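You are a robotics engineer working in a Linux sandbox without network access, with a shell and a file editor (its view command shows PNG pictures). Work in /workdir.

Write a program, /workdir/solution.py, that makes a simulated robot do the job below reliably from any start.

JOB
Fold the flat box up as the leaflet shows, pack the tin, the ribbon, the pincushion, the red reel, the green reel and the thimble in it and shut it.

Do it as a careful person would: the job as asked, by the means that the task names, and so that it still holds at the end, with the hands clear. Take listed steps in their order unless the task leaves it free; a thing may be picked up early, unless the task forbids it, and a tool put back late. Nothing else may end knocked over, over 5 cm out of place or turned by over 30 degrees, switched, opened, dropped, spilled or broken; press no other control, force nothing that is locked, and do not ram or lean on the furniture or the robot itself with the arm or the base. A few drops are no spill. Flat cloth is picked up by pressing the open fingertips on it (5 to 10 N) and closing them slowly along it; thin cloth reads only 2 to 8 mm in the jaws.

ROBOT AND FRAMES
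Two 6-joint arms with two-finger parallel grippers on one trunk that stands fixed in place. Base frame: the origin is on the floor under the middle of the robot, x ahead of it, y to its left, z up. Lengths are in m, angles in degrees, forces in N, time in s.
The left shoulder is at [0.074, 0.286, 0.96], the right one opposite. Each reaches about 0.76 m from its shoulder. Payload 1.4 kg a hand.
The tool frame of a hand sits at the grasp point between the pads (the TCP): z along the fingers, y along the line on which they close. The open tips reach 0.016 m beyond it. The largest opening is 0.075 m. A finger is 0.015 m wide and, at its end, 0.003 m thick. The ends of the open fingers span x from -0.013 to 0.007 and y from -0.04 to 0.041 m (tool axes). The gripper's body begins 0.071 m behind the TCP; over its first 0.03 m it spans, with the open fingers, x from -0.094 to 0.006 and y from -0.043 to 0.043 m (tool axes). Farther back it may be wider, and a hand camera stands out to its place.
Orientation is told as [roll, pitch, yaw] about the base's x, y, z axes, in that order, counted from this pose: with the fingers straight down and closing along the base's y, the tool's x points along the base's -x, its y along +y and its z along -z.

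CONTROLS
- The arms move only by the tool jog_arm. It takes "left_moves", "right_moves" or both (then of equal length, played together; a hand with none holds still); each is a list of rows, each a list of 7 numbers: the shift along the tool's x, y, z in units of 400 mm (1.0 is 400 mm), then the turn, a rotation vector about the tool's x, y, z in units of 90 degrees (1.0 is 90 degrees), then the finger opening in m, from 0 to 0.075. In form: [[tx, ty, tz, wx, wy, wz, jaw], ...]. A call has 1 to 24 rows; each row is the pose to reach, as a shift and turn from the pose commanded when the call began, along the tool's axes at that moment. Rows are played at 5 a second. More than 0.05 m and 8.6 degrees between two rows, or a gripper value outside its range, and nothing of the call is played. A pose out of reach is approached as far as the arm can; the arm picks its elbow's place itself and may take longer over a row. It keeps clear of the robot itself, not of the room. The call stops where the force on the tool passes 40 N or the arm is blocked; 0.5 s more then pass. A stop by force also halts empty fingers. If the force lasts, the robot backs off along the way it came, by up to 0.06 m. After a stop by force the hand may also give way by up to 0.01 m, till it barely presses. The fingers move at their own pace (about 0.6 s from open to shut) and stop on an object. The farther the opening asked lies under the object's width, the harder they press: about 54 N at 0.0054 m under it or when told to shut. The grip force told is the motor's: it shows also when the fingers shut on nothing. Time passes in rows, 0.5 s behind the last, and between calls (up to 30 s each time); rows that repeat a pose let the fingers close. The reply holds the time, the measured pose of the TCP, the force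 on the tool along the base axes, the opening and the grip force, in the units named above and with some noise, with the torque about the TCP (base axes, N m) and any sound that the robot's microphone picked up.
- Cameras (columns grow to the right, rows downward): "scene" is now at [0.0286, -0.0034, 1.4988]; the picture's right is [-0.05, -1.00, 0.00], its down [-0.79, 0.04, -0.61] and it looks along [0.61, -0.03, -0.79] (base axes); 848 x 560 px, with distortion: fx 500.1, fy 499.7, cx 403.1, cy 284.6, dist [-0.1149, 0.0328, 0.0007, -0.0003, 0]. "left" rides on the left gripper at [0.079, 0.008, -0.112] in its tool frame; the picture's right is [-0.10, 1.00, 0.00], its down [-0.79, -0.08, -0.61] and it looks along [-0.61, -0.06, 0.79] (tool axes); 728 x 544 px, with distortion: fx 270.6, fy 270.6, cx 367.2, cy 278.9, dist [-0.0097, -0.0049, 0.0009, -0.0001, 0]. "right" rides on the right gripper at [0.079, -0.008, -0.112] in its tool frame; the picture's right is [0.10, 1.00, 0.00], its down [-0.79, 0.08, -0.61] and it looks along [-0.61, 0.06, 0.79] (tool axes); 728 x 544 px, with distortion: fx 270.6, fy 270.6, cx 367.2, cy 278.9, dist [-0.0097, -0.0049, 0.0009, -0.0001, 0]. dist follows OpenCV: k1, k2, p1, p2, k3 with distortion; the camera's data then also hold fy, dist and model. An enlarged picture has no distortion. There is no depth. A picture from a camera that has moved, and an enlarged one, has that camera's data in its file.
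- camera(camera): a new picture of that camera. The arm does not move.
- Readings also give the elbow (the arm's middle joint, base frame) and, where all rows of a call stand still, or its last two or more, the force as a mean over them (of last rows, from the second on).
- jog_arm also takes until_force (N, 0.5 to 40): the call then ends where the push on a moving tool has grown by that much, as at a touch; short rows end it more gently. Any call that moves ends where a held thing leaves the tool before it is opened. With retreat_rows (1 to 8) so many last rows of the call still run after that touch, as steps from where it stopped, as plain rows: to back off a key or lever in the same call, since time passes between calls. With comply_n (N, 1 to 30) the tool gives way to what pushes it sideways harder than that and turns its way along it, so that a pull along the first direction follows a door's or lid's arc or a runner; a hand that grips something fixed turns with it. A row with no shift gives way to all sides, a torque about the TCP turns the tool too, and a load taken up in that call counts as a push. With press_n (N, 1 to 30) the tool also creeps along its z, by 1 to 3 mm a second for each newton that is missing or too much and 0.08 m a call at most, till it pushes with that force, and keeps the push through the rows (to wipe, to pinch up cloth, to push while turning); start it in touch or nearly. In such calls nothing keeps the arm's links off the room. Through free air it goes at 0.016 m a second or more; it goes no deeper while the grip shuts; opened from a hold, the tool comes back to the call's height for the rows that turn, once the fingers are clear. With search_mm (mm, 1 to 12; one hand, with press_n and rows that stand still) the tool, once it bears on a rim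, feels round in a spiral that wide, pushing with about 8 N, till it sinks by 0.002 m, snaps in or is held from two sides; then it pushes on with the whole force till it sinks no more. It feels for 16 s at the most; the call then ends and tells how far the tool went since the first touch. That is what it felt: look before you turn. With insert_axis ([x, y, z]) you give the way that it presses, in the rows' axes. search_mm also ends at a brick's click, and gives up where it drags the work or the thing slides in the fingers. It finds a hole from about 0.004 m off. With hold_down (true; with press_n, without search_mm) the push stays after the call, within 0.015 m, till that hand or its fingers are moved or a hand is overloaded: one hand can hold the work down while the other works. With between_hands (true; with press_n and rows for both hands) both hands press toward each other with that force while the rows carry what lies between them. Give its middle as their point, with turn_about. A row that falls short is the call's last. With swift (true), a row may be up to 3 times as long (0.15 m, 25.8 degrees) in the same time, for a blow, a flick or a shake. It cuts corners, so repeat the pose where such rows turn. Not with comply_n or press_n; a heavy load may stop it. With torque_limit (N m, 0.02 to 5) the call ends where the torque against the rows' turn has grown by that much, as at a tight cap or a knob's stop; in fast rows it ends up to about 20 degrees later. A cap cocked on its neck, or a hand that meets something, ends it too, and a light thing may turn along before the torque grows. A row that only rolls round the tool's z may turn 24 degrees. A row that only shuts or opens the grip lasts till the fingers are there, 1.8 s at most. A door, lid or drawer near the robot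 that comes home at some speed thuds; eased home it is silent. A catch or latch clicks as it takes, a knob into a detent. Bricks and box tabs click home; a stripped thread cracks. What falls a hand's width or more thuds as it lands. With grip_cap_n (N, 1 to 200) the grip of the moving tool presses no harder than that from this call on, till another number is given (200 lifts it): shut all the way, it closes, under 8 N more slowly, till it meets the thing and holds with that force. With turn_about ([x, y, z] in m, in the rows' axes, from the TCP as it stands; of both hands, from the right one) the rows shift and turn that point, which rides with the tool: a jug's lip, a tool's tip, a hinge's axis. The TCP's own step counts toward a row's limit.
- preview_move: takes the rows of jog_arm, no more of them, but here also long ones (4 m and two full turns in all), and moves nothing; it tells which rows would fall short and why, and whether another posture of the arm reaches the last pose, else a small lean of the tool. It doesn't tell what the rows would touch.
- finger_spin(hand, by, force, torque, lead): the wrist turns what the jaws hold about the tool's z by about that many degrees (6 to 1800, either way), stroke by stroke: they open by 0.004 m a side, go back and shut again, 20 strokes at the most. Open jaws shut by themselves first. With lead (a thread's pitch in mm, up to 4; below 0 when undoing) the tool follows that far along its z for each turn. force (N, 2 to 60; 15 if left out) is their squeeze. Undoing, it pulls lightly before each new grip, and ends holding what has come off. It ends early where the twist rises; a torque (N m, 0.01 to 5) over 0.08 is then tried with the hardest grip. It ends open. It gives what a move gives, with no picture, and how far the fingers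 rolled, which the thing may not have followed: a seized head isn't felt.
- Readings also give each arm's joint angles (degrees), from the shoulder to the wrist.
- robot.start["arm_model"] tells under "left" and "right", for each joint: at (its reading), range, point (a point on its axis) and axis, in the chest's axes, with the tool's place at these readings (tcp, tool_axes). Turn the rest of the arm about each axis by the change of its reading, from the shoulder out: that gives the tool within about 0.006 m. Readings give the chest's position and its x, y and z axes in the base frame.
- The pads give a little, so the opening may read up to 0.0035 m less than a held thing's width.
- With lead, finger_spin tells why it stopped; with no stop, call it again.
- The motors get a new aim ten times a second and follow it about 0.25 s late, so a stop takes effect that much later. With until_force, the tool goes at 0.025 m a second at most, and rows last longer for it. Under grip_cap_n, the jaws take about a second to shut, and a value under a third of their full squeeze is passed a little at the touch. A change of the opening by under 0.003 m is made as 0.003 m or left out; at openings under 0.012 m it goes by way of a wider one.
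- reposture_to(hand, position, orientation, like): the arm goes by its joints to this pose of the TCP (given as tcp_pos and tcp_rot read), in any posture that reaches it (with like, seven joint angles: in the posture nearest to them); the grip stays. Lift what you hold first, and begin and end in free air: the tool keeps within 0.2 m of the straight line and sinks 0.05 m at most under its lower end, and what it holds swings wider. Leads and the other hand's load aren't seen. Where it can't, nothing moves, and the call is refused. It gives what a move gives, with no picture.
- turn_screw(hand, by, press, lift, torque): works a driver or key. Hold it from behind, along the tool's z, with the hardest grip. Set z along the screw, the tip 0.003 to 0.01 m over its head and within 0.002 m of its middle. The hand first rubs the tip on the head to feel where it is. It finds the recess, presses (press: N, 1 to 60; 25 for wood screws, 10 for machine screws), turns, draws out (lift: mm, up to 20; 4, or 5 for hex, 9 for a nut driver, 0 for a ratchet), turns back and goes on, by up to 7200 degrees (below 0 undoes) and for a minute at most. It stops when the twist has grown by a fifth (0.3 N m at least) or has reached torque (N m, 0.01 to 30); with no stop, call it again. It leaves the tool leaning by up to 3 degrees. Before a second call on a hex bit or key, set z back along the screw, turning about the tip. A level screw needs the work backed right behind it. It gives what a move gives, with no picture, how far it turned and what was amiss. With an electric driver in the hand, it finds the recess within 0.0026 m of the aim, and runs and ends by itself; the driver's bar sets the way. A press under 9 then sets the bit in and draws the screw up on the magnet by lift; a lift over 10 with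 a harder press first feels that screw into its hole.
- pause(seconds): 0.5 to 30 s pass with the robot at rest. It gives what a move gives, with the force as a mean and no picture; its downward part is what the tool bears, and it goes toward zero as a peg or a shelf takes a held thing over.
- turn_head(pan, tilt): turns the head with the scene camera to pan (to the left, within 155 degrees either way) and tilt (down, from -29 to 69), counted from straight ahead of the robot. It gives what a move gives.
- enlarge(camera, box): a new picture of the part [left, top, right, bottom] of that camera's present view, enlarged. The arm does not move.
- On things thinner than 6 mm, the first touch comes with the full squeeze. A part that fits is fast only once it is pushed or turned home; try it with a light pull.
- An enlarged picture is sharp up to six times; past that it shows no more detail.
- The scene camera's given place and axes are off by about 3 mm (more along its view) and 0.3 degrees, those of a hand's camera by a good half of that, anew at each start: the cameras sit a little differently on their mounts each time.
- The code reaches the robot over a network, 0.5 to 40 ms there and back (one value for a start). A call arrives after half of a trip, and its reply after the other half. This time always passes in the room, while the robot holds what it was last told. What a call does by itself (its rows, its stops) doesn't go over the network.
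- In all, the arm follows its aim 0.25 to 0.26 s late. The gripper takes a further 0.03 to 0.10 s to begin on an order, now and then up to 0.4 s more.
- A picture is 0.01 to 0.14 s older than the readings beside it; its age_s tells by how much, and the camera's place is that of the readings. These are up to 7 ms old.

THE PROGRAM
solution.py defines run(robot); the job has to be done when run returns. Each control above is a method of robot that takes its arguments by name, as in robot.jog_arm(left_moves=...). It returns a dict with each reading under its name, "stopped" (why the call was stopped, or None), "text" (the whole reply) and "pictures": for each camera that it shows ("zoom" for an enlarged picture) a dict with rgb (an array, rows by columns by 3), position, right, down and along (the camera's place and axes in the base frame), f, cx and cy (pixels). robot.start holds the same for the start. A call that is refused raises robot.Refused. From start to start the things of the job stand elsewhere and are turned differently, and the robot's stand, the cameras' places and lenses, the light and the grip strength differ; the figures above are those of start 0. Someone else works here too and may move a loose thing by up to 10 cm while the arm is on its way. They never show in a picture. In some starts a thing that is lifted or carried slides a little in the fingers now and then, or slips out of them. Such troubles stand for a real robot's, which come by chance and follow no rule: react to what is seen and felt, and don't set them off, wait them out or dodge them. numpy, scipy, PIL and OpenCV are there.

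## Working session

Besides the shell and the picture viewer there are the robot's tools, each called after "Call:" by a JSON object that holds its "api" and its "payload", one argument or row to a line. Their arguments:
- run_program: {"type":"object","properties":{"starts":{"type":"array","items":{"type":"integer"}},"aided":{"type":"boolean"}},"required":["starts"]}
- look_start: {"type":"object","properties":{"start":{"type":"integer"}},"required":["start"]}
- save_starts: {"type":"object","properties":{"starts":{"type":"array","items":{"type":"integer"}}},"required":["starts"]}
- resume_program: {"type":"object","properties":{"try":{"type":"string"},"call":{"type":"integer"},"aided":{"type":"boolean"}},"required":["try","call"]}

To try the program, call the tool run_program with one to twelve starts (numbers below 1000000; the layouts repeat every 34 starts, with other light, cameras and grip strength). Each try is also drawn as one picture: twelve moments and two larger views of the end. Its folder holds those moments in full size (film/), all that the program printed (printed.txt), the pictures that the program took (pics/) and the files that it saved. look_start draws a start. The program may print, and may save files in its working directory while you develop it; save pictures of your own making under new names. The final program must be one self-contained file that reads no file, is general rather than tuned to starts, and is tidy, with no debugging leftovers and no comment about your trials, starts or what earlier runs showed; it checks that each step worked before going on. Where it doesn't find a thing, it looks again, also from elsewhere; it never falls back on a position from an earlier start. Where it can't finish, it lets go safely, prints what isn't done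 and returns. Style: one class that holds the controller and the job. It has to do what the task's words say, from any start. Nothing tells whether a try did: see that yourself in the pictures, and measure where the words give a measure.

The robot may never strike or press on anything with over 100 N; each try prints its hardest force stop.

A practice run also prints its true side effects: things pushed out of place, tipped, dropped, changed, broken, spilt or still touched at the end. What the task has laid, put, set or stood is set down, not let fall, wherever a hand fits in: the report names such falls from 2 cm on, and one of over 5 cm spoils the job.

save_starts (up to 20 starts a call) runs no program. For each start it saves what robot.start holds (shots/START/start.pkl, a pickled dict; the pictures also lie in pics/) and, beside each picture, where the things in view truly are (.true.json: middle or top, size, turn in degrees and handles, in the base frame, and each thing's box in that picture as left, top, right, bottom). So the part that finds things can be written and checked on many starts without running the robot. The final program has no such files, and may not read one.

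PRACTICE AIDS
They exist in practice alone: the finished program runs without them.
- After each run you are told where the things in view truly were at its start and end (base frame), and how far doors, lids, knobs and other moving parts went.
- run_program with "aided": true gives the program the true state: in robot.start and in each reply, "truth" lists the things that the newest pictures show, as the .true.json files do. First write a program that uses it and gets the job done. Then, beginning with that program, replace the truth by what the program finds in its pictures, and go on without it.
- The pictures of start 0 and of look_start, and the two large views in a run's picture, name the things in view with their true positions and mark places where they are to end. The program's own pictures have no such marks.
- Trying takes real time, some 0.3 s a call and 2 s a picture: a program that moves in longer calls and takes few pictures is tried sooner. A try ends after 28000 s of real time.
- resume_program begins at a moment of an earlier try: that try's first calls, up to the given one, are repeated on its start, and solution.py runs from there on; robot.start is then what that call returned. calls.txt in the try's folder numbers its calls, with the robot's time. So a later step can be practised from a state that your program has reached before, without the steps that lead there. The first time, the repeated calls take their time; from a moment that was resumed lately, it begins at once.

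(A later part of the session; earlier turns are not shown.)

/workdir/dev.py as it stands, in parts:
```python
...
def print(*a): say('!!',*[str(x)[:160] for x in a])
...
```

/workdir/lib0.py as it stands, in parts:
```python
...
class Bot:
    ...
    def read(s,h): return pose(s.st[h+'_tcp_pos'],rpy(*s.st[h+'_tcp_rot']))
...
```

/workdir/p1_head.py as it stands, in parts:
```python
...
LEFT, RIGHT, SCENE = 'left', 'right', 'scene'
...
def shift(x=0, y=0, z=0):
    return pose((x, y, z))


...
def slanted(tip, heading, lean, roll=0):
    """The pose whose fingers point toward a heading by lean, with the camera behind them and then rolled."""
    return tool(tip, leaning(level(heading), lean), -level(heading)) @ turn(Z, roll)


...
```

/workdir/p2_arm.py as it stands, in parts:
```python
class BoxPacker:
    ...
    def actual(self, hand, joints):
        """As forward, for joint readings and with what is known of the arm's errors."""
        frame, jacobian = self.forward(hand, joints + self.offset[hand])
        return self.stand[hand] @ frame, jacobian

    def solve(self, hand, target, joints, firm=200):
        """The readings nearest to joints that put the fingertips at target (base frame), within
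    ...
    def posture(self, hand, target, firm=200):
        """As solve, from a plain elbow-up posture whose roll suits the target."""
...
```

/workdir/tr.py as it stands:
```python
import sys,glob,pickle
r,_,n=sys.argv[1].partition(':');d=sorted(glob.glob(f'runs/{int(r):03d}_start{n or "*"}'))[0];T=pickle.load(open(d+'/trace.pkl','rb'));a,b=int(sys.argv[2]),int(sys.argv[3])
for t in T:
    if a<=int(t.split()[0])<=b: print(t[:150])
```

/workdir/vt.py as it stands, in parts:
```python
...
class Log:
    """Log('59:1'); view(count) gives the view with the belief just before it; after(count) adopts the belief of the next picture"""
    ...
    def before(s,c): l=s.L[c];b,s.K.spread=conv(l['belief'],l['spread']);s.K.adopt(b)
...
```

Call:
{"api": "run_program", "payload": {
  "starts": [113,115,118,102,120,111],
  "aided": true
}}

```text
start 113: the program ran to its end; ended at 1412 s after 1385 calls; force stops 0; side effects: none; picture: runs/075_start113/film.png
truly, at the start (base frame, m): flat box middle [0.438, 0.22, 0.741], turned -23.0 degrees; tin middle [0.606, -0.157, 0.75], turned 62.0 degrees; flat box inside top [0.438, 0.221, 0.743], turned -23.0 degrees; ribbon middle [0.596, -0.048, 0.75], turned -133.0 degrees; pincushion middle [0.449, -0.15, 0.754], turned -83.0 degrees; red reel middle [0.463, -0.048, 0.755], turned 129.0 degrees; green reel middle [0.514, -0.118, 0.755], turned -10.0 degrees; thimble middle [0.326, -0.024, 0.751], turned 38.0 degrees; flat box left front ear middle [0.297, 0.179, 0.741], turned to -0.0 degrees (shut 90.0, open 0.0); flat box left side middle [0.334, 0.264, 0.741], turned to -0.0 degrees (shut 90.0, open 0.0); flat box front wall middle [0.401, 0.134, 0.741], turned to -0.0 degrees (shut 90.0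, open 0.0); flat box wall top middle [0.389, 0.107, 0.741], turned to -0.0 degrees (shut 90.0, open 0.0); flat box inner wall middle [0.377, 0.08, 0.741], turned to -0.0 degrees (shut 90.0, open 0.0); flat box left back ear middle [0.37, 0.349, 0.741], turned to 0.0 degrees (shut 90.0, open 0.0); flat box back wall middle [0.474, 0.305, 0.741], turned to -0.0 degrees (shut 90.0, open 0.0); flat box right front ear middle [0.505, 0.09, 0.741], turned to -0.0 degrees (shut 90.0, open 0.0)
truly, at the end (base frame, m): flat box middle [0.391, 0.098, 0.741], turned -2.0 degrees; flat box inside top [0.391, 0.1, 0.743], turned -2.0 degrees; flat box back wall middle [0.393, 0.166, 0.768], turned to 87.8 degrees (shut 90.0, open 0.0); flat box left lid wing middle [0.311, 0.105, 0.771], turned to 96.1 degrees (shut 90.0, open 0.0); flat box left side middle [0.304, 0.101, 0.768], turned to 89.8 degrees (shut 90.0, open 0.0); flat box lid middle [0.391, 0.105, 0.791], turned to 95.2 degrees (shut 90.0, open 0.0)
truly, parts that move: flat box left front ear turns from 90 (shut) to 0 (open) degrees: -0 at the start, -29.3 to 155.8 on the way, 89.6 at the end; flat box left side turns from 90 (shut) to 0 (open) degrees: -0 at the start, -0 to 147.3 on the way, 89.8 at the end; flat box front wall turns from 90 (shut) to 0 (open) degrees: -0 at the start, -3.7 to 90.5 on the way, 89.5 at the end; flat box wall top turns from 90 (shut) to 0 (open) degrees: -0 at the start, -0.1 to 98 on the way, 87.4 at the end; flat box inner wall turns from 90 (shut) to 0 (open) degrees: -0 at the start, -0 to 107.9 on the way, 91.8 at the end; flat box left back ear turns from 90 (shut) to 0 (open) degrees: 0 at the start, -29.2 to 158.4 on the way, 89.5 at the end; flat box back wall turns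 from 90 (shut) to 0 (open) degrees: -0 at the start, -0.7 to 90.5 on the way, 87.8 at the end; flat box right front ear turns from 90 (shut) to 0 (open) degrees: -0 at the start, -26.8 to 154.3 on the way, 89.6 at the end
end done ?top | 0 troubles, 1385 calls 1622 s

start 115: the program ran to its end; ended at 1499 s after 1555 calls; force stops 1, the hardest at 40 N; side effects: kit green reel on the floor; kit green reel was dropped, not set down; picture: runs/075_start115/film.png
truly, at the start (base frame, m): flat box middle [0.478, 0.24, 0.741], turned 47.0 degrees; tin middle [0.438, -0.002, 0.75], turned 122.0 degrees; flat box inside top [0.477, 0.241, 0.743], turned 47.0 degrees; ribbon middle [0.671, -0.132, 0.75], turned -5.0 degrees; pincushion middle [0.395, -0.097, 0.754], turned 174.0 degrees; red reel middle [0.512, -0.094, 0.755], turned 5.0 degrees; green reel middle [0.667, -0.017, 0.755], turned 107.0 degrees; thimble middle [0.682, -0.07, 0.751], turned -122.0 degrees; flat box left back ear middle [0.333, 0.221, 0.741], turned to 0.0 degrees (shut 90.0, open 0.0); flat box left side middle [0.4, 0.158, 0.741], turned to -0.0 degrees (shut 90.0, open 0.0); flat box left front ear middle [0.468, 0.095, 0.741], turned to -0.0 degrees (shut 90.0, open 0.0); flat box left lid wing middle [0.274, 0.293, 0.741], turned to 0.0 degrees (shut 90.0, open 0.0); flat box back wall middle [0.41, 0.304, 0.741], turned to -0.0 degrees (shut 90.0, open 0.0); flat box lid middle [0.346, 0.365, 0.741], turned to -0.0 degrees (shut 90.0, open 0.0); flat box front wall middle [0.546, 0.176, 0.741], turned to -0.0 degrees (shut 90.0, open 0.0); flat box wall top middle [0.568, 0.156, 0.741], turned to -0.0 degrees (shut 90.0, open 0.0)
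truly, at the end (base frame, m): flat box middle [0.384, 0.096, 0.741], turned -2.0 degrees; tin middle [0.342, 0.119, 0.753], turned -164.0 degrees; flat box inside top [0.384, 0.097, 0.743], turned -2.0 degrees; ribbon middle [0.382, 0.075, 0.753], turned 68.0 degrees; pincushion middle [0.422, 0.118, 0.757], turned -130.0 degrees; red reel middle [0.332, 0.074, 0.758], turned 72.0 degrees; thimble middle [0.682, -0.07, 0.751], turned -122.0 degrees; flat box wall top middle [0.382, 0.032, 0.795], turned to 84.9 degrees (shut 90.0, open 0.0); flat box inner wall middle [0.382, 0.036, 0.769], turned to 94.3 degrees (shut 90.0, open 0.0); flat box front wall middle [0.382, 0.029, 0.768], turned to 89.5 degrees (shut 90.0, open 0.0); flat box left front ear middle [0.324, 0.034, 0.769], turned to 89.6 degrees (shut 90.0, open 0.0); flat box right side middle [0.47, 0.093, 0.768], turned to 89.0 degrees (shut 90.0, open 0.0); flat box right lid wing middle [0.466, 0.231, 0.838], turned to 100.6 degrees (shut 90.0, open 0.0); flat box left side middle [0.297, 0.098, 0.768], turned to 88.9 degrees (shut 90.0, open 0.0); flat box right back ear middle [0.443, 0.157, 0.769], turned to 91.0 degrees (shut 90.0, open 0.0); flat box lid flap middle [0.389, 0.28, 0.885], turned to 67.5 degrees (shut 90.0, open 0.0)
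truly, parts that move: flat box left back ear turns from 90 (shut) to 0 (open) degrees: 0 at the start, -31.5 to 157.7 on the way, 90.8 at the end; flat box left side turns from 90 (shut) to 0 (open) degrees: -0 at the start, -0 to 147.7 on the way, 88.9 at the end; flat box left front ear turns from 90 (shut) to 0 (open) degrees: -0 at the start, -13.8 to 155.5 on the way, 89.6 at the end; flat box left lid wing turns from 90 (shut) to 0 (open) degrees: 0 at the start, 0 to 166.7 on the way, 98.2 at the end; flat box back wall turns from 90 (shut) to 0 (open) degrees: -0 at the start, -0.7 to 90.5 on the way, 44.1 at the end; flat box lid turns from 90 (shut) to 0 (open) degrees: -0 at the start, -1.4 to 10.9 on the way, 0.4 at the end; flat box front wall turns from 90 (shut) to 0 (open) degrees: -0 at the start, -4 to 90.5 on the way, 89.5 at the end; flat box wall top turns from 90 (shut) to 0 (open) degrees: -0 at the start, -0.1 to 96.9 on the way, 84.9 at the end
pack FAILED packing the green reel box2 box3 tin1 rib1 gr1 gr2 gr3 gr4 gr5 gr6 | 9 troubles, 1555 calls 1660 s

start 118: the program ran to its end; ended at 1391 s after 1418 calls; force stops 0; side effects: none; picture: runs/075_start118/film.png
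truly, at the start (base frame, m): flat box middle [0.52, 0.267, 0.741], turned 23.0 degrees; tin middle [0.32, 0.039, 0.75], turned -87.0 degrees; flat box inside top [0.519, 0.269, 0.743], turned 23.0 degrees; ribbon middle [0.524, 0.001, 0.75], turned -76.0 degrees; pincushion middle [0.665, 0.013, 0.754], turned 123.0 degrees; red reel middle [0.627, -0.067, 0.755], turned 120.0 degrees; green reel middle [0.39, -0.037, 0.755], turned 41.0 degrees; thimble middle [0.466, 0.028, 0.751], turned 118.0 degrees; flat box left back ear middle [0.38, 0.309, 0.741], turned to 0.0 degrees (shut 90.0, open 0.0); flat box left side middle [0.416, 0.224, 0.741], turned to -0.0 degrees (shut 90.0, open 0.0); flat box left lid wing middle [0.355, 0.398, 0.741], turned to 0.0 degrees (shut 90.0, open 0.0); flat box back wall middle [0.484, 0.353, 0.741], turned to -0.0 degrees (shut 90.0, open 0.0); flat box lid middle [0.45, 0.435, 0.741], turned to -0.0 degrees (shut 90.0, open 0.0); flat box left front ear middle [0.452, 0.138, 0.741], turned to -0.0 degrees (shut 90.0, open 0.0); flat box front wall middle [0.556, 0.181, 0.741], turned to -0.0 degrees (shut 90.0, open 0.0); flat box lid flap middle [0.418, 0.511, 0.741], turned to 0.0 degrees (shut 90.0, open 0.0)
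truly, at the end (base frame, m): flat box middle [0.393, 0.1, 0.741], turned 0.0 degrees; tin middle [0.353, 0.126, 0.753], turned -50.0 degrees; flat box inside top [0.393, 0.101, 0.743], turned 0.0 degrees; ribbon middle [0.391, 0.082, 0.753], turned -14.0 degrees; pincushion middle [0.631, -0.039, 0.754], turned 110.0 degrees; red reel middle [0.628, -0.077, 0.755], turned 126.0 degrees; green reel middle [0.39, -0.063, 0.755], turned 36.0 degrees; thimble middle [0.463, -0.063, 0.751], turned 109.0 degrees; flat box wall top middle [0.394, 0.036, 0.795], turned to 85.4 degrees (shut 90.0, open 0.0); flat box inner wall middle [0.394, 0.04, 0.769], turned to 93.8 degrees (shut 90.0, open 0.0); flat box front wall middle [0.394, 0.033, 0.768], turned to 89.5 degrees (shut 90.0, open 0.0); flat box left front ear middle [0.336, 0.036, 0.768], turned to 89.6 degrees (shut 90.0, open 0.0); flat box right side middle [0.48, 0.1, 0.768], turned to 89.1 degrees (shut 90.0, open 0.0); flat box left side middle [0.306, 0.099, 0.768], turned to 89.1 degrees (shut 90.0, open 0.0); flat box right lid wing middle [0.473, 0.235, 0.839], turned to 95.9 degrees (shut 90.0, open 0.0); flat box lid flap middle [0.392, 0.28, 0.887], turned to 69.4 degrees (shut 90.0, open 0.0)
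truly, parts that move: flat box left back ear turns from 90 (shut) to 0 (open) degrees: 0 at the start, -31.5 to 157.9 on the way, 90.3 at the end; flat box left side turns from 90 (shut) to 0 (open) degrees: -0 at the start, -0 to 147.7 on the way, 89.1 at the end; flat box left lid wing turns from 90 (shut) to 0 (open) degrees: 0 at the start, 0 to 161.6 on the way, 95.4 at the end; flat box back wall turns from 90 (shut) to 0 (open) degrees: -0 at the start, -0.8 to 90.5 on the way, 45.1 at the end; flat box lid turns from 90 (shut) to 0 (open) degrees: -0 at the start, -1.1 to 10.9 on the way, 0.6 at the end; flat box left front ear turns from 90 (shut) to 0 (open) degrees: -0 at the start, -31.5 to 155.1 on the way, 89.6 at the end; flat box front wall turns from 90 (shut) to 0 (open) degrees: -0 at the start, -4.3 to 90.6 on the way, 89.5 at the end; flat box lid flap turns from 90 (shut) to 0 (open) degrees: 0 at the start, 0 to 120.7 on the way, 69.4 at the end
pack FAILED packing the pincushion mr1 mr2 mr3 mr4 pin1 pin2 pin3 pin4 pin5 pin6 | 6 troubles, 1418 calls 1555 s

start 102: the program ran to its end; ended at 352 s after 383 calls; force stops 0; side effects: none; picture: runs/075_start102/film.png
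truly, at the start (base frame, m): flat box middle [0.498, 0.106, 0.741], turned 1.0 degrees; tin middle [0.68, -0.237, 0.75], turned -122.0 degrees; flat box inside top [0.498, 0.108, 0.743], turned 1.0 degrees; ribbon middle [0.442, -0.177, 0.75], turned -116.0 degrees; pincushion middle [0.463, -0.255, 0.754], turned -79.0 degrees; red reel middle [0.591, -0.191, 0.755], turned -8.0 degrees; green reel middle [0.787, -0.256, 0.755], turned 93.0 degrees; thimble middle [0.59, -0.258, 0.751], turned 76.0 degrees; flat box left front ear middle [0.386, 0.012, 0.741], turned to -0.0 degrees (shut 90.0, open 0.0); flat box left side middle [0.385, 0.105, 0.741], turned to -0.0 degrees (shut 90.0, open 0.0); flat box left back ear middle [0.384, 0.197, 0.741], turned to 0.0 degrees (shut 90.0, open 0.0); flat box front wall middle [0.499, 0.013, 0.741], turned to -0.0 degrees (shut 90.0, open 0.0); flat box wall top middle [0.5, -0.017, 0.741], turned to -0.0 degrees (shut 90.0, open 0.0); flat box inner wall middle [0.5, -0.046, 0.741], turned to -0.0 degrees (shut 90.0, open 0.0); flat box back wall middle [0.497, 0.2, 0.741], turned to -0.0 degrees (shut 90.0, open 0.0); flat box left lid wing middle [0.394, 0.289, 0.741], turned to 0.0 degrees (shut 90.0, open 0.0)
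truly, at the end (base frame, m): flat box middle [0.487, 0.212, 0.742], turned -1.0 degrees; tin middle [0.68, -0.237, 0.75], turned -122.0 degrees; flat box inside top [0.487, 0.214, 0.743], turned -1.0 degrees; ribbon middle [0.442, -0.177, 0.75], turned -116.0 degrees; pincushion middle [0.463, -0.255, 0.754], turned -79.0 degrees; red reel middle [0.591, -0.191, 0.755], turned -8.0 degrees; green reel middle [0.787, -0.256, 0.755], turned 93.0 degrees; thimble middle [0.59, -0.258, 0.751], turned 76.0 degrees; flat box inner wall middle [0.485, 0.059, 0.742], turned to 0.0 degrees (shut 90.0, open 0.0); flat box wall top middle [0.486, 0.089, 0.742], turned to -0.0 degrees (shut 90.0, open 0.0); flat box lid flap middle [0.489, 0.477, 0.742], turned to 0.0 degrees (shut 90.0, open 0.0); flat box front wall middle [0.486, 0.119, 0.742], turned to 0.4 degrees (shut 90.0, open 0.0); flat box left lid wing middle [0.387, 0.397, 0.742], turned to 1.4 degrees (shut 90.0, open 0.0); flat box left front ear middle [0.374, 0.12, 0.749], turned to 0.8 degrees (shut 90.0, open 0.0); flat box right front ear middle [0.576, 0.119, 0.768], turned to -1.2 degrees (shut 90.0, open 0.0); flat box lid middle [0.488, 0.393, 0.742], turned to 0.0 degrees (shut 90.0, open 0.0)
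truly, parts that move: flat box left front ear turns from 90 (shut) to 0 (open) degrees: -0 at the start, -0 to 0.8 on the way, 0.8 at the end; flat box left side turns from 90 (shut) to 0 (open) degrees: -0 at the start, -0 to 32 on the way, 15.2 at the end; flat box left back ear turns from 90 (shut) to 0 (open) degrees: 0 at the start, 0 to 0 on the way, 0 at the end; flat box front wall turns from 90 (shut) to 0 (open) degrees: -0 at the start, -0 to 0.5 on the way, 0.4 at the end; flat box wall top turns from 90 (shut) to 0 (open) degrees: -0 at the start, -0 to -0 on the way, -0 at the end; flat box inner wall turns from 90 (shut) to 0 (open) degrees: -0 at the start, -0 to -0 on the way, 0 at the end; flat box back wall turns from 90 (shut) to 0 (open) degrees: -0 at the start, -0.1 to 2.2 on the way, -0 at the end; flat box left lid wing turns from 90 (shut) to 0 (open) degrees: 0 at the start, 0 to 1.4 on the way, 1.4 at the end
near FAILED folding the near side fs2 ns2 ns3 ns4 ns5 ns6 | 5 troubles, 383 calls 399 s

start 120: the program ran to its end; ended at 1446 s after 1467 calls; force stops 0; side effects: none; picture: runs/075_start120/film.png
truly, at the start (base frame, m): flat box middle [0.461, 0.174, 0.741], turned 27.0 degrees; tin middle [0.486, -0.19, 0.75], turned -147.0 degrees; flat box inside top [0.461, 0.176, 0.743], turned 27.0 degrees; ribbon middle [0.571, -0.22, 0.75], turned -178.0 degrees; pincushion middle [0.312, -0.168, 0.754], turned -159.0 degrees; red reel middle [0.518, -0.07, 0.755], turned -16.0 degrees; green reel middle [0.627, -0.143, 0.755], turned -85.0 degrees; thimble middle [0.359, -0.227, 0.751], turned -61.0 degrees; flat box left side middle [0.36, 0.124, 0.741], turned to -0.0 degrees (shut 90.0, open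 0.0); flat box left front ear middle [0.402, 0.041, 0.741], turned to -0.0 degrees (shut 90.0, open 0.0); flat box left back ear middle [0.319, 0.207, 0.741], turned to 0.0 degrees (shut 90.0, open 0.0); flat box front wall middle [0.503, 0.091, 0.741], turned to -0.0 degrees (shut 90.0, open 0.0); flat box left lid wing middle [0.288, 0.294, 0.741], turned to 0.0 degrees (shut 90.0, open 0.0); flat box wall top middle [0.516, 0.064, 0.741], turned to -0.0 degrees (shut 90.0, open 0.0); flat box back wall middle [0.42, 0.258, 0.741], turned to -0.0 degrees (shut 90.0, open 0.0); flat box inner wall middle [0.529, 0.038, 0.741], turned to -0.0 degrees (shut 90.0, open 0.0)
truly, at the end (base frame, m): flat box middle [0.392, 0.104, 0.741], turned -1.0 degrees; flat box inside top [0.392, 0.105, 0.743], turned -1.0 degrees; flat box back wall middle [0.393, 0.171, 0.768], turned to 87.8 degrees (shut 90.0, open 0.0); flat box left lid wing middle [0.312, 0.11, 0.772], turned to 96.9 degrees (shut 90.0, open 0.0); flat box lid middle [0.392, 0.111, 0.791], turned to 95.2 degrees (shut 90.0, open 0.0); flat box left side middle [0.305, 0.105, 0.768], turned to 89.8 degrees (shut 90.0, open 0.0)
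truly, parts that move: flat box left side turns from 90 (shut) to 0 (open) degrees: -0 at the start, -0 to 149.9 on the way, 89.8 at the end; flat box left front ear turns from 90 (shut) to 0 (open) degrees: -0 at the start, -41.3 to 154.8 on the way, 89.6 at the end; flat box left back ear turns from 90 (shut) to 0 (open) degrees: 0 at the start, -41.2 to 158.6 on the way, 89.6 at the end; flat box front wall turns from 90 (shut) to 0 (open) degrees: -0 at the start, -5.6 to 90.5 on the way, 89.5 at the end; flat box left lid wing turns from 90 (shut) to 0 (open) degrees: 0 at the start, 0 to 165.1 on the way, 96.9 at the end; flat box wall top turns from 90 (shut) to 0 (open) degrees: -0 at the start, -0.1 to 97.7 on the way, 86.8 at the end; flat box back wall turns from 90 (shut) to 0 (open) degrees: -0 at the start, -0.8 to 90.5 on the way, 87.8 at the end; flat box inner wall turns from 90 (shut) to 0 (open) degrees: -0 at the start, -0 to 108.7 on the way, 92.4 at the end
end done fs2 rr1 | 1 troubles, 1467 calls 1673 s

start 111: the program ran to its end; ended at 1332 s after 1357 calls; force stops 0; side effects: none; picture: runs/075_start111/film.png
truly, at the start (base frame, m): flat box middle [0.342, 0.133, 0.741], turned 21.0 degrees; tin middle [0.543, -0.23, 0.75], turned -86.0 degrees; flat box inside top [0.341, 0.135, 0.743], turned 21.0 degrees; ribbon middle [0.507, -0.068, 0.75], turned 173.0 degrees; pincushion middle [0.353, -0.158, 0.754], turned 123.0 degrees; red reel middle [0.425, -0.153, 0.755], turned 173.0 degrees; green reel middle [0.459, -0.259, 0.755], turned 66.0 degrees; thimble middle [0.282, -0.1, 0.751], turned -170.0 degrees; flat box left front ear middle [0.27, 0.006, 0.741], turned to -0.0 degrees (shut 90.0,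 open 0.0); flat box left side middle [0.236, 0.093, 0.741], turned to -0.0 degrees (shut 90.0, open 0.0); flat box front wall middle [0.375, 0.046, 0.741], turned to -0.0 degrees (shut 90.0, open 0.0); flat box wall top middle [0.386, 0.018, 0.741], turned to -0.0 degrees (shut 90.0, open 0.0); flat box inner wall middle [0.397, -0.009, 0.741], turned to -0.0 degrees (shut 90.0, open 0.0); flat box left back ear middle [0.203, 0.179, 0.741], turned to 0.0 degrees (shut 90.0, open 0.0); flat box back wall middle [0.309, 0.22, 0.741], turned to -0.0 degrees (shut 90.0, open 0.0); flat box right front ear middle [0.481, 0.087, 0.741], turned to -0.0 degrees (shut 90.0, open 0.0)
truly, at the end (base frame, m): flat box middle [0.398, 0.101, 0.741], turned 1.0 degrees; tin middle [0.356, 0.126, 0.753], turned -2.0 degrees; flat box inside top [0.398, 0.103, 0.743], turned 1.0 degrees; ribbon middle [0.398, 0.083, 0.753], turned -125.0 degrees; pincushion middle [0.436, 0.131, 0.757], turned 158.0 degrees; red reel middle [0.348, 0.079, 0.758], turned -117.0 degrees; green reel middle [0.446, 0.076, 0.758], turned 147.0 degrees; thimble middle [0.282, -0.1, 0.751], turned -170.0 degrees; flat box lid flap middle [0.393, 0.289, 0.882], turned to 68.3 degrees (shut 90.0, open 0.0); flat box left lid wing middle [0.315, 0.239, 0.836], turned to 96.2 degrees (shut 90.0, open 0.0); flat box lid middle [0.394, 0.252, 0.819], turned to 0.1 degrees (shut 90.0, open 0.0); flat box right lid wing middle [0.473, 0.243, 0.836], turned to 98.8 degrees (shut 90.0, open 0.0); flat box back wall middle [0.396, 0.188, 0.76], turned to 42.7 degrees (shut 90.0, open 0.0); flat box left back ear middle [0.339, 0.163, 0.769], turned to 90.5 degrees (shut 90.0, open 0.0); flat box right back ear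 middle [0.454, 0.166, 0.769], turned to 90.5 degrees (shut 90.0, open 0.0); flat box left side middle [0.311, 0.099, 0.768], turned to 89.0 degrees (shut 90.0, open 0.0)
truly, parts that move: flat box left front ear turns from 90 (shut) to 0 (open) degrees: -0 at the start, -31.7 to 155.7 on the way, 89.6 at the end; flat box left side turns from 90 (shut) to 0 (open) degrees: -0 at the start, -0 to 147.7 on the way, 89 at the end; flat box front wall turns from 90 (shut) to 0 (open) degrees: -0 at the start, -4.5 to 90.5 on the way, 89.5 at the end; flat box wall top turns from 90 (shut) to 0 (open) degrees: -0 at the start, -0.1 to 98.2 on the way, 86.7 at the end; flat box inner wall turns from 90 (shut) to 0 (open) degrees: -0 at the start, -0 to 106.5 on the way, 92.5 at the end; flat box left back ear turns from 90 (shut) to 0 (open) degrees: 0 at the start, -31.6 to 158.3 on the way, 90.5 at the end; flat box back wall turns from 90 (shut) to 0 (open) degrees: -0 at the start, -0.8 to 90.5 on the way, 42.7 at the end; flat box right front ear turns from 90 (shut) to 0 (open) degrees: -0 at the start, -23.1 to 157.5 on the way, 89.6 at the end
pack FAILED packing the thimble fw1 pin1 thi1 thi2 thi3 thi4 thi5 thi6 | 8 troubles, 1357 calls 1544 s
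```

```bash
cd /workdir && sed -n '/^# pack/,$p' runs/075_start111/dev.txt | cut -c1-160 | grep -v ' g [lr]\| S (' | head -60 | tail -48; sed -n '/^# near/,$p' runs/075_start102/dev.txt | cut -c1-160 | grep -v ' g [lr]'; grep edge runs/075_start102/dev.txt | cut -c1-50
```

```text
   1126 set r(-2,-21,11.7) e(-2,-3,-1) w45.3 f(-1,-1,6) top=87 box(-1,-0,1 y-0 t0)
  1142 things pin[ 4 -1] red[ 4 -1] gre[ 4 -2] thi[ 5 -2] in:rib[  2 -19  12]
 > packing the pincushion 0 1142
   way pincushion [ 357. -159.] (30, 0) 0 jaw 75 room 26 head 25
   seen [-69.9 -31.2]
!! packing the pincushion: the pincushion has been moved
  1155 things pin[ 4 -2] red[ 4 -1] gre[ 4 -2] thi[ 5 -1] in:rib[  2 -19  12]
 > packing the pincushion 1 1155
   way pincushion [ 287. -191.] (30, 0) 0 jaw 75 room 15 head 56
   seen [0.5 5.2]
   1167 picked r(-123,-291,8.5) e(-4,-3,-4) w44.3 f(0,-2,6) top=87 box(-3,1,1 y-0 t0)
   1179 set r(39,25,11.1) e(-3,-3,-0) w44.3 f(-2,-3,6) top=87 box(-0,-1,1 y-1 t0)
  1195 things red[ 4 -1] gre[ 4 -2] thi[ 5 -2] in:pin[40 28 16]
 > packing the red reel 0 1195
   way red reel [ 429. -154.] (30, 0) 0 jaw 62 room 43 head 22
   seen [2.  1.7]
   1207 picked r(20,-257,12.0) e(-4,-2,-5) w30.7 f(-2,-1,2) top=87 box(-3,1,1 y-0 t0)
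   1223 set r(-52,-25,14.5) e(-2,-3,-0) w30.7 f(-0,-1,5) top=87 ns=89 box(-1,0,1 y-0 t0)
  1239 things gre[ 4 -2] thi[ 5 -2] in:red[-49 -21  17]
 > packing the green reel 0 1239
   way green reel [ 463. -261.] (30, 0) 0 jaw 62 room 43 head 6
   seen [5.2 2.7]
   1253 picked r(56,-361,14.3) e(-3,-0,-3) w31.3 f(-1,-1,3) top=87 box(-3,1,1 y-0 t0)
   1269 set r(48,-25,16.1) e(-2,-3,-1) w31.3 f(-1,-1,6) top=87 nfe=90 box(-1,1,1 y-0 t0)
  1285 things thi[ 5 -1] in:gre[ 48 -26  17]
 > packing the thimble 0 1285
   way thimble [ 287. -101.] (30, 0) 0 jaw 48 room 12 head 51
   restate r(-131,-224,75.0) e(0,0,0) w48.0 f(1,-1,3)
!! packing the thimble: the arm was stopped: right hand would fall short: row 1, 2, 3 (row 1: the arm would meet the robot's body; short by 0.007 m and 0.0 degr
  1297 things thi[ 5 -2] in:gre[ 48 -26  17]
 > packing the thimble 1 1297
   way thimble [ 287. -102.] (30, 0) 0 jaw 48 room 12 head 51
   restate r(-132,-222,74.4) e(0,-0,0) w48.0 f(0,-0,2)
!! packing the thimble: the arm was stopped: right hand would fall short: row 1, 2, 3 (row 1: the arm would meet the robot's body; short by 0.009 m and 0.0 degr
  1309 things thi[ 5 -1] in:gre[ 48 -26  17]
 > packing the thimble 2 1309
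   way thimble [ 287. -101.] (30, 0) 0 jaw 48 room 12 head 51
   restate r(-132,-225,74.1) e(0,0,0) w48.0 f(2,-1,1)
!! packing the thimble: the arm was stopped: right hand would fall short: row 1, 2, 3 (row 1: the arm would meet the robot's body; short by 0.007 m and 0.0 degr
  1321 things thi[ 5 -1] in:gre[ 48 -26  17]
 > packing the thimble 3 1321
   way thimble [ 287. -101.] (30, 0) 0 jaw 48 room 12 head 51
   restate r(-133,-222,75.8) e(-0,0,0) w48.0 f(0,0,3)
!! packing the thimble: the arm was stopped: right hand would fall short: row 1, 2, 3 (row 1: the arm would meet the robot's body; short by 0.007 m and 0.0 degr
  1333 things thi[ 5 -2] in:gre[ 48 -26  17]
 > packing the thimble 4 1333
   way thimble [ 287. -102.] (30, 0) 0 jaw 48 room 12 head 51
   restate r(-129,-225,74.8) e(0,-0,-0) w48.0 f(0,-1,2)
# near 238 t233
 > folding the near side 0 238
 > placing the box 0 238
  260 S (485,208,0.2) off(-2,2,2 y-0.2) c [0, 0, 0]
   291 tipped l(17,21,149.9) e(5,1,1) w2.0 f(8,-2,-3) ns=32 fs=95 box(-26,3,69 y1 t42)
  312 S (489,211,-0.3) off(-2,1,2 y0.3) ns=16/nan nbe=-0/nan nfe=1/1 c [0, 0, 0]
 > folding the near side 1 312
!! folding the near side: the right hand cannot reach [512. 169. 748.]
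  334 S (488,213,-0.2) off(-1,-1,2 y-0.8) ns=16/nan nbe=-0/nan nfe=1/1 c [0, 0, 0]
 > folding the near side 2 334
!! folding the near side: the right hand cannot reach [510. 168. 825.]
  341 S (489,213,-0.3) off(-2,-1,2 y-0.7) ns=16/nan nbe=-0/nan nfe=1/1 c [0, 0, 0]
 > folding the near side 3 341
!! folding the near side: the right hand cannot reach the box
  355 S (488,214,-0.2) off(-1,-2,2 y-0.8) ns=16/nan nbe=-0/nan nfe=1/1 c [0, 0, 0]
 > folding the near side 4 355
!! folding the near side: the right hand cannot reach [511. 172. 763.]
  369 S (488,213,-0.2) off(-1,-1,2 y-0.8) ns=16/nan nbe=-0/nan nfe=1/1 c [0, 0, 0]
 > folding the near side 5 369
!! folding the near side: the right hand cannot reach the box
  383 S (488,214,-0.2) off(-1,-2,2 y-0.8) ns=16/nan nbe=-0/nan nfe=1/1 c [0, 0, 0]
 > folding the near side 6 383
FAILED folding the near side
  edge 333 leaflet 780 far 403 near 477 [ 0.7  3.2
```

```bash
cd /workdir && grep edge runs/075_start11[58]/dev.txt | cut -c1-70; sed -n '/^# pack/,$p' runs/075_start118/dev.txt | cut -c1-150 | grep -v ' g [lr]\| S (' | sed -n '14,32p'; echo; sed -n '/^# pack/,$p' runs/075_start115/dev.txt | cut -c1-150 | grep -v ' g [lr]\| S (' | head -64
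```

```text
runs/075_start115/dev.txt:  edge 288 leaflet 750 far 390 near 432 [ 1.
runs/075_start118/dev.txt:  edge 238 leaflet 690 far 390 near 404 [ 1.
  1328 things pinNone red[ 2 -1] gre[ 1 -1] thi[ 2 -2] in:rib[ -2 -18  12]
 > packing the pincushion 0 1328
!! packing the pincushion: the pincushion is not to be seen
  1343 things pinNone red[ 2 -1] gre[ 1 -1] thi[ 2 -2] in:rib[ -2 -18  12]
 > packing the pincushion 1 1343
!! packing the pincushion: the pincushion is not to be seen
  1358 things pinNone red[ 2 -1] gre[ 1 -1] thi[ 2 -1] in:rib[ -2 -18  12]
 > packing the pincushion 2 1358
!! packing the pincushion: the pincushion is not to be seen
  1373 things pinNone red[ 2 -1] gre[ 1 -1] thi[ 1 -2] in:rib[ -2 -18  12]
 > packing the pincushion 3 1373
!! packing the pincushion: the pincushion is not to be seen
  1388 things pinNone red[ 2 -1] gre[ 1 -1] thi[ 1 -2] in:rib[ -2 -18  12]
 > packing the pincushion 4 1388
!! packing the pincushion: the pincushion is not to be seen
  1403 things pinNone red[ 2 -1] gre[ 1 -1] thi[ 3 -2] in:rib[ -2 -18  12]
 > packing the pincushion 5 1403
!! packing the pincushion: the pincushion is not to be seen
  1418 things pinNone red[ 2 -1] gre[ 1 -1] thi[ 2 -2] in:rib[ -2 -18  12]

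# pack 1215 t1162
  1223 things tin[ 5 -1] rib[ 4 -1] pin[ 4 -1] red[ 4 -1] gre[4 0] thi[ 2 -2]
 > packing the tin 0 1223
   way tin [597. -68.] (30, 0) 0 jaw 75 room 39 head 23
   seen [-23.6 -36.3]
!! packing the tin: the tin has been moved
  1236 things tin[ 6 -2] rib[ 4 -1] pin[ 4 -2] red[ 4 -1] gre[4 0] thi[ 3 -2]
 > packing the tin 1 1236
   way tin [ 560. -121.] (30, 0) 0 jaw 75 room 12 head -0
   seen [2.2 0.8]
   1250 picked r(170,-216,11.9) e(-1,1,-1) w46.3 f(-3,-1,3) top=85 box(-4,1,1 y-1 t0)
   1268 set r(-45,24,13.9) e(-3,-4,-1) w46.3 f(-1,-2,6) top=85 box(-2,-0,1 y-1 t0)
  1284 things rib[ 4 -1] pin[ 4 -1] red[ 4 -1] gre[4 0] thi[ 2 -2] in:tin[-42  22  12]
 > packing the ribbon 0 1284
   way ribbon [ 675. -133.] (40, 0) 0 jaw 75 room 17 head 15
   seen [ 0.6 -0.5]
   1296 picked r(294,-224,12.3) e(1,1,-1) w44.8 f(-1,1,3) nw=98 top=85 box(-4,1,1 y-0 t0)
   way ribbon [ 615. -120.] (40, 0) 0 jaw 75 room 36 head 18
   1303 set r(223,-216,10.4) e(-6,-3,-2) w44.8 f(-3,-1,7) nw=98 top=85 box(-4,1,1 y-0 t0)
  1317 things rib[ 4 -1] pin[ 4 -2] red[ 4 -1] gre[4 0] thi[ 4 -1] in:tin[-42  22  12]
 > packing the ribbon 1 1317
   way ribbon [ 607. -125.] (30, 0) 0 jaw 75 room 39 head 18
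   seen [1.2 0.4]
   1329 picked r(222,-218,12.0) e(-2,0,-1) w44.8 f(-3,-1,4) nw=98 top=85 box(-4,1,1 y-0 t0)
   1345 set r(-3,-22,14.0) e(-3,-4,-1) w44.8 f(-1,-2,6) top=85 box(-1,-1,1 y-0 t0)
  1361 things pin[ 4 -1] red[ 3 -1] gre[4 0] thi[ 3 -1] in:rib[ -1 -21  12]
 > packing the pincushion 0 1361
   way pincushion [399. -98.] (30, 0) 0 jaw 75 room 38 head 31
   seen [2.1 3. ]
   1373 picked r(11,-196,7.7) e(-3,-4,-4) w44.2 f(-1,-1,4) top=85 box(-3,1,1 y-0 t0)
   1389 set r(38,24,10.9) e(-4,-4,0) w44.2 f(-2,-3,6) top=85 box(-2,2,1 y-1 t0)
  1405 things red[ 3 -1] gre[4 0] thi[ 4 -2] in:pin[38 24 16]
 > packing the red reel 0 1405
   way red reel [495. -86.] (30, 0) 0 jaw 62 room 43 head 26
   seen [2.5 0.3]
   1417 picked r(108,-182,13.6) e(-2,-1,-3) w31.1 f(-1,-0,4) top=85 box(-4,1,1 y-0 t0)
   1433 set r(-53,-25,16.2) e(-3,-3,-0) w31.1 f(0,-2,6) top=85 box(-1,-1,1 y-1 t0)
  1449 things gre[4 0] thi[ 4 -2] in:red[-51 -24  17]
 > packing the green reel 0 1449
   way green reel [671. -17.] (40, 0) 0 jaw 48 room 12 head 25
   seen [6.9 2.4]
   1461 picked r(293,-102,23.8) e(4,4,7) w31.0 f(-0,1,1) nw=98 top=85 box(-3,1,1 y-1 t0)
!! packing the green reel: the right hand cannot reach [674. -17. 797.]
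!! letting go: the right hand cannot reach [678. -14. 799.]
   heard thud 1473
  1480 things greNone thi[ 3 -2] in:red[-51 -24  17]
 > packing the green reel 1 1480
!! packing the green reel: the green reel is not to be seen
  1495 things greNone thi[ 3 -2] in:red[-51 -24  17]
 > packing the green reel 2 1495
!! packing the green reel: the green reel is not to be seen
  1510 things greNone thi[ 3 -2] in:red[-51 -24  17]
 > packing the green reel 3 1510
!! packing the green reel: the green reel is not to be seen
  1525 things greNone thi[ 3 -2] in:red[-51 -24  17]
 > packing the green reel 4 1525
!! packing the green reel: the green reel is not to be seen
  1540 things greNone thi[ 4 -2] in:red[-51 -24  17]
 > packing the green reel 5 1540
!! packing the green reel: the green reel is not to be seen
  1555 things greNone thi[ 4 -2] in:red[-51 -24  17]
 > packing the green reel 6 1555
FAILED packing the green reel
```

```bash
cd /workdir && python3 tr.py 75:115 1450 1475 | cut -c1-130; python3 tr.py 75:111 1286 1292 | cut -c1-130; grep -A1 -m1 "robot's body" runs/075_start111/calls.txt | cut -c1-300; cat w.py | head -40
```

```text
1451 j r(256,-118,77.9) e(-2,2,-2) w48.1 f(-9,-4,0) q[26 62 51 24 91 -1]
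1453 j r(258,-118,54.4) e(-1,2,-1) w48.1 f(1,0,2) q[26 65 52 21 91 -1]
1456 j r(289,-106,27.3) e(-0,-1,3) w48.1 f(-5,-1,2) q[26 83 21 33 91 -2]
1458 j r(293,-102,24.1) e(4,4,7) w48.1 f(0,0,1) q[26 87 14 35 91 -1]
1460 j r(293,-102,23.8) e(4,4,7) w31.0 f(-0,1,1) q[26 87 14 35 91 -1]
1463 j r(294,-102,23.8) e(4,4,7) w31.0 f(-0,0,2) q[26 87 14 35 91 -1]
1465 j r(-44,-497,159.4) e(31,1,-0) w31.0 f(4,0,1) q[-20 -4 123 43 86 -24]
1467 j r(-74,-497,162.0) e(1,0,2) w31.0 f(4,0,0) q[-23 -9 127 46 85 -25]
1470 j r(-74,-497,161.9) e(0,0,2) w31.0 f(5,0,1) q[-23 -9 127 46 85 -25]
1473 j r(-51,-268,196.4) e(-1,-2,-3) w74.6 f(-4,-2,-2) q[ 27  4 106 59 93 14]
1287 j r(-131,-224,75.0) e(-2,-6,-5) w48.0 f(1,-1,3) q[ 40 -7 151  4 85 -9]
1291 j r(-144,-238,116.7) e(1,2,2) w48.0 f(-1,1,-2) q[ 39 -20 149 18 84 -10]
# w.py run[:start] cols width count... [-n no overlay] [-b belief before]: pictures of a try with the model drawn in
exec(open('vt.py').read())
G=Log(sys.argv[1]);O=[]
for a in sys.argv[4:]:
    if a[0]=='-': continue
    c=int(a.split('@')[0]);c=min(k for k in G.L if k>=c);v=G.view(c);last=min([k for k in G.L if k>=c and('survey' in G.L[k] or 'glance' in G.L[k])] or [c])
    G.before(c) if '-b' in sys.argv or last>c+2 else G.after(last)
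    im=draw(G.K,v,f'{c} {v.camera}','-n' not in sys.argv)
    if '@' in a: x,y,r=map(int,a.split('@')[1].split(','));im=im[max(0,y-r*3//4):y+r*3//4,max(0,x-r):x+r]
    h,w=im.shape[:2];k=min(728/w,544/h);im=cv2.resize(im,None,fx=k,fy=k,interpolation=cv2.INTER_AREA if k<1 else cv2.INTER_CUBIC);T=np.zeros((544,728,3),np.uint8);T[:im.shape[0],:im.shape[1]]=im[:544,:728];O.append(T)
montage(O,'tmp/m1.png',int(sys.argv[2]),int(sys.argv[3]))
```

```bash
cd /workdir && ls runs/075_start118/pics | tail -12; sed -n '/^# room/,/^# place/p' runs/075_start118/dev.txt | grep -E 'things|way' | cut -c1-120; sed -n '/^# pack/,$p' runs/075_start118/dev.txt | grep -m3 things
```

```text
960_left.json
960_left.png
969_left.json
969_left.png
983_left.json
983_left.png
995_zoom.json
995_zoom.png
996_left.json
996_left.png
997_right.json
997_right.png
  47 things tin[-2  0] rib[-5  0] pin[-4 -1] red[-4 -1] gre[-2  0] thi[-2 -1]
   way tin [318.  39.] (30, 0) 0 jaw 75 room 33 head 53
   way tin [305. -70.] (30, 0) 0 jaw 75 room 12 head 43
  81 things tin[-3  0] rib[-5  0] pin[-4 -1] red[-4 -1] gre[-2 -1] thi[-1 -1]
   way green reel [388. -38.] (30, 0) 0 jaw 62 room 43 head 39
   way green reel [390. -65.] (30, 0) 0 jaw 62 room 40 head 35
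  111 things tin[-3  0] rib[-5  0] pin[-3 -1] red[-4 -1] gre[-3 -1] thi[-1 -1]
   way thimble [465.  27.] (30, 0) 0 jaw 48 room 11 head 39
   way thimble [465. -65.] (30, 0) 0 jaw 48 room 28 head 30
  145 things tin[-3  0] rib[-5  0] pin[-3 -1] red[-4 -1] gre[-3  0] thi[-3 -2]
   way ribbon [519.   1.] (30, 0) 0 jaw 75 room 35 head 33
   way ribbon [540. -65.] (30, 0) 0 jaw 75 room 39 head 26
  179 things tin[-2  0] rib[-4  0] pin[-3 -1] red[-4 -1] gre[-3 -1] thi[-2 -2]
   way pincushion [662.  12.] (50, 0) 0 jaw 75 room 9 head 7
   way pincushion [580. -65.] (50, 0) 0 jaw 75 room 9 head 14
  213 things tin[-3  0] rib[-5  0] pin[ 8 -2] red[-1 -2] gre[-3  0] thi[-3 -2]
  1229 things tin[ 1 -1] rib[ 0 -1] pin[15 -3] red[ 5 -2] gre[ 1 -1] thi[ 2 -1]
  1275 things rib[ 0 -1] pin[15 -3] red[ 5 -2] gre[ 1 -1] thi[ 3 -2] in:tin[-40  26  12]
  1328 things pinNone red[ 2 -1] gre[ 1 -1] thi[ 2 -2] in:rib[ -2 -18  12]
```

```bash
cd /workdir && awk '/making room 4/,/^# place/' runs/075_start118/dev.txt | cut -c1-150; python3 tr.py 75:118 180 206 | cut -c1-110; ls runs/075_start118/pics | grep -E '^(21[0-3]|132[0-9]|1229)'; python3 w.py 75:118 3 520 213 1328 -n
```

```text
 > making room 4 179
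   way pincushion [662.  12.] (50, 0) 0 jaw 75 room 9 head 7
   seen [43.8  5. ]
   193 picked r(46,-294,15.5) e(3,0,3) w43.7 f(-8,-3,2) box(-1,0,1 y0 t0)
   way pincushion [580. -65.] (50, 0) 0 jaw 75 room 9 head 14
   202 set r(-66,-325,30.6) e(8,3,15) w43.7 f(-3,-1,9) box(-1,0,1 y0 t0)
  213 things tin[-3  0] rib[-5  0] pin[ 8 -2] red[-1 -2] gre[-3  0] thi[-3 -2]
# place 213 t236
181 j r(-7,-275,60.2) e(-2,4,-2) w74.5 f(1,-0,2) q[ 34 60 65  7 110 17]
183 j r(-7,-275,43.3) e(-2,4,-1) w74.5 f(1,1,2) q[ 34 62 66  5 110 17]
186 j r(43,-291,21.8) e(0,3,3) w74.5 f(-11,-5,2) q[ 32 80 34 17 109 15]
188 j r(43,-294,21.1) e(0,0,2) w74.5 f(-7,-5,3) q[ 31 80 35 17 108 15]
190 j r(42,-294,12.3) e(-1,-0,0) w74.5 f(-8,-5,3) q[ 31 81 34 16 108 15]
192 j r(46,-294,15.5) e(3,0,3) w43.7 f(-8,-3,2) q[ 31 81 34 15 108 15]
195 j r(43,-294,44.0) e(0,-0,-8) w43.7 f(7,4,-1) q[ 31 79 32 21 108 15]
197 j r(43,-293,47.1) e(1,1,-5) w43.7 f(8,5,-2) q[ 31 78 32 21 108 15]
199 j r(-79,-329,45.2) e(-5,0,-10) w43.7 f(4,4,-1) q[ 28 45 98 -12 101  8]
201 j r(-66,-325,30.6) e(8,3,15) w43.7 f(-3,-1,9) q[ 28 49 98 -20 100  7]
204 j r(-65,-326,32.2) e(9,3,17) w43.7 f(-2,-2,4) q[ 28 49 98 -20 101  7]
206 j r(-65,-326,33.5) e(9,3,18) w51.6 f(-0,-0,0) q[ 28 49 98 -20 101  7]
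211_right.json
211_right.png
```

View /workdir/tmp/m1.png

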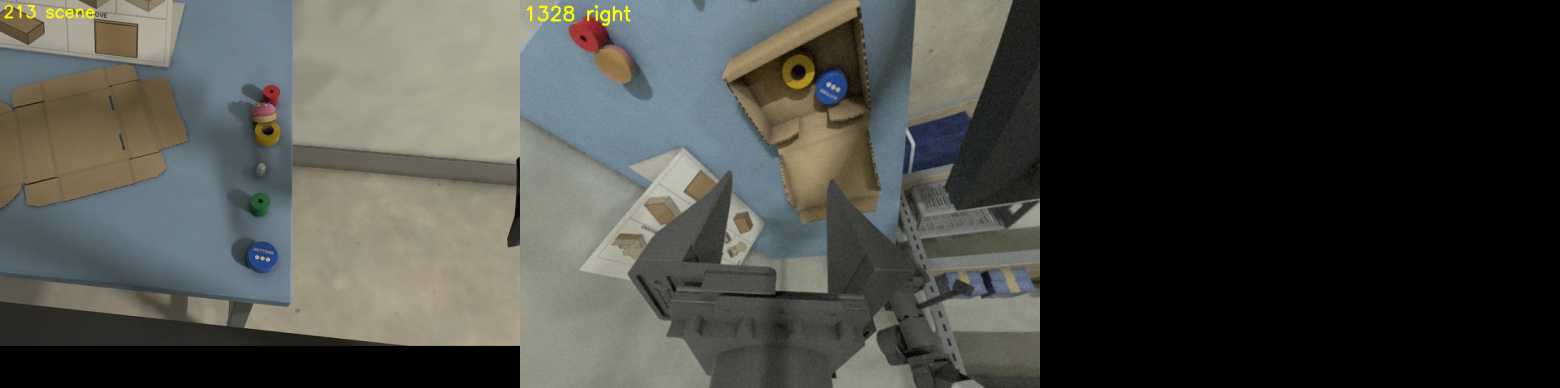

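```bash
cd /workdir && cat vt.py; cat > tmp/t1.py <<'E'
exec(open('vt.py').read())
G=Log('75:115');c=max(k for k in G.L if k<=1456);G.before(c);K=G.K
print(np.degrees(K.chain[RIGHT]['limits']))
q=np.radians([26,83,21,33,91,-2]);F=K.actual(RIGHT,q)[0]
T=slanted((674,-17,757),25,40);q,m=K.solve(RIGHT,T,q);print(np.degrees(q),m)
for z in(12,26,40):
    q,m=K.solve(RIGHT,shift(z=z)@T,q);print(np.degrees(q),m)
print(K.posture(RIGHT,shift(z=40)@T))
E
python3 tmp/t1.py
```

```text
# offline vision test helpers
import pickle,glob,json,time,sys
exec(''.join(open(f).read() for f in('p1_head.py','p1b_pic.py','p2_arm.py','p3_see.py','p4_job.py','p5_pack.py')))
from montage import montage
np.set_printoptions(precision=1,suppress=True,linewidth=200,legacy='1.25')
class R0:
    def __init__(s,n): s.start=pickle.load(open(f'shots/{n}/start.pkl','rb'))
def packer(n): return BoxPacker(R0(n))
def log(r): return pickle.load(open(glob.glob(f'runs/{r:03d}_*')[0]+'/log.pkl','rb'))
def lview(K,l):
    K.state.update(l['state']);return K.view(l['cam'],l['pic'])
def draw(K,v,txt='',wire=True):
    im=np.clip(255*(v.rgb[...,::-1]/255.)**.75*1.1,0,255).astype(np.uint8).copy();E=inverse(K.eye(v)[0])
    if wire:
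        for n,F in K.panels().items():
            o=np.c_[PANELS[n][3],np.full(len(PANELS[n][3]),1.5)];P=apply(E@F,o)
            if P[:,2].min()>20: cv2.polylines(im,[np.round(pixels(v,P)*16).astype(np.int32)],True,(255,255,255),1,cv2.LINE_AA,4)
    if hasattr(v,'debug'):
        at,keep,miss=v.debug;m=np.full(len(at),99.);m[keep]=miss
        for u,e in zip(at,m):
            if np.abs(u).max()<3000: cv2.circle(im,tuple(np.round(u*16).astype(int).tolist()),24,(0,255,0) if abs(e)<1.5 else (0,0,255) if e<99 else (255,0,255),-1,cv2.LINE_AA,4)
    cv2.putText(im,txt,(5,28),0,.9,(0,255,255),2);return im
NAMES={'right side':'far side','left side':'near side','back wall':'back','front wall':'front','wall top':'top','inner wall':'inner','lid':'lid','lid flap':'flap','right lid wing':'far wing','left lid wing':'near wing'}
NAMES.update({f'{a} {e} ear':f'{b} {e} ear' for a,b in(('right','far'),('left','near')) for e in('back','front')})
def truth(T):
    T={t['name']:t for t in T or []};b=T.get('flat box')
    return (np.r_[np.multiply(b['centre'][:2],1000),b['yaw']] if b else None),{NAMES[n[9:]]:t['now'] for n,t in T.items() if 'now' in t}
def log2(r,n): return pickle.load(open(f'runs/{r:03d}_start{n}/log.pkl','rb'))

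def rd(r):
    r,_,n=str(r).partition(':');return sorted(glob.glob(f'runs/{int(r):03d}_start{n or "*"}'))[0]
def conv(b,S):
    if len(b)==len(DOUBT): return b.copy(),S.copy()
    i=np.r_[18:30,0:18,42:len(DOUBT)];B=np.zeros(len(DOUBT));B[i]=b;C=np.eye(len(DOUBT))*1e-4;C[np.ix_(i,i)]=S;return B,C
class Log:
    """Log('59:1'); view(count) gives the view with the belief just before it; after(count) adopts the belief of the next picture"""
    def __init__(s,r):
        s.d=rd(r);s.L={l['count']:l for l in pickle.load(open(s.d+'/log.pkl','rb'))}
        import zlib;ck=pickle.load(open(s.d+'/ckpt.pkl','rb'));s.K=packer(19);s.K.__dict__.update(pickle.loads(zlib.decompress(list(ck.values())[-1][1])));s.before(min(s.L))
    def view(s,c):
        l=s.L[c];f=sorted(glob.glob(f'{s.d}/pics/*.png'),key=lambda f:int(f.split('/')[-1].split('_')[0]))[list(s.L).index(c)-len(s.L)];s.K.state.update(l['state']);s.K.tints=dict(l['tints'])
        return s.K.view(l['cam'],dict(l['pic'],rgb=cv2.imread(f)[...,::-1].copy()))
    def before(s,c): l=s.L[c];b,s.K.spread=conv(l['belief'],l['spread']);s.K.adopt(b)
    def after(s,c): s.before(min([k for k in s.L if k>c] or [c]))
[[-148.  -88.    2.  -88.    2. -118.]
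 [ 173.  118.  175.   88.  178.  118.]]
[25.8 89.  12.  37.  90.9 -1.4] 0.5070350126018184
[25.8 85.6 15.9 36.  90.9 -1.4] 1.2134759127027337
[25.8 84.5 14.9 38.2 90.9 -1.4] 23.77019249147463
[25.8 80.6 19.9 36.9 90.9 -1.5] 18.309248210098986
(array([ 0.4,  1.4,  0.4,  0.6,  1.6, -0. ]), 17.243359401155658)
```

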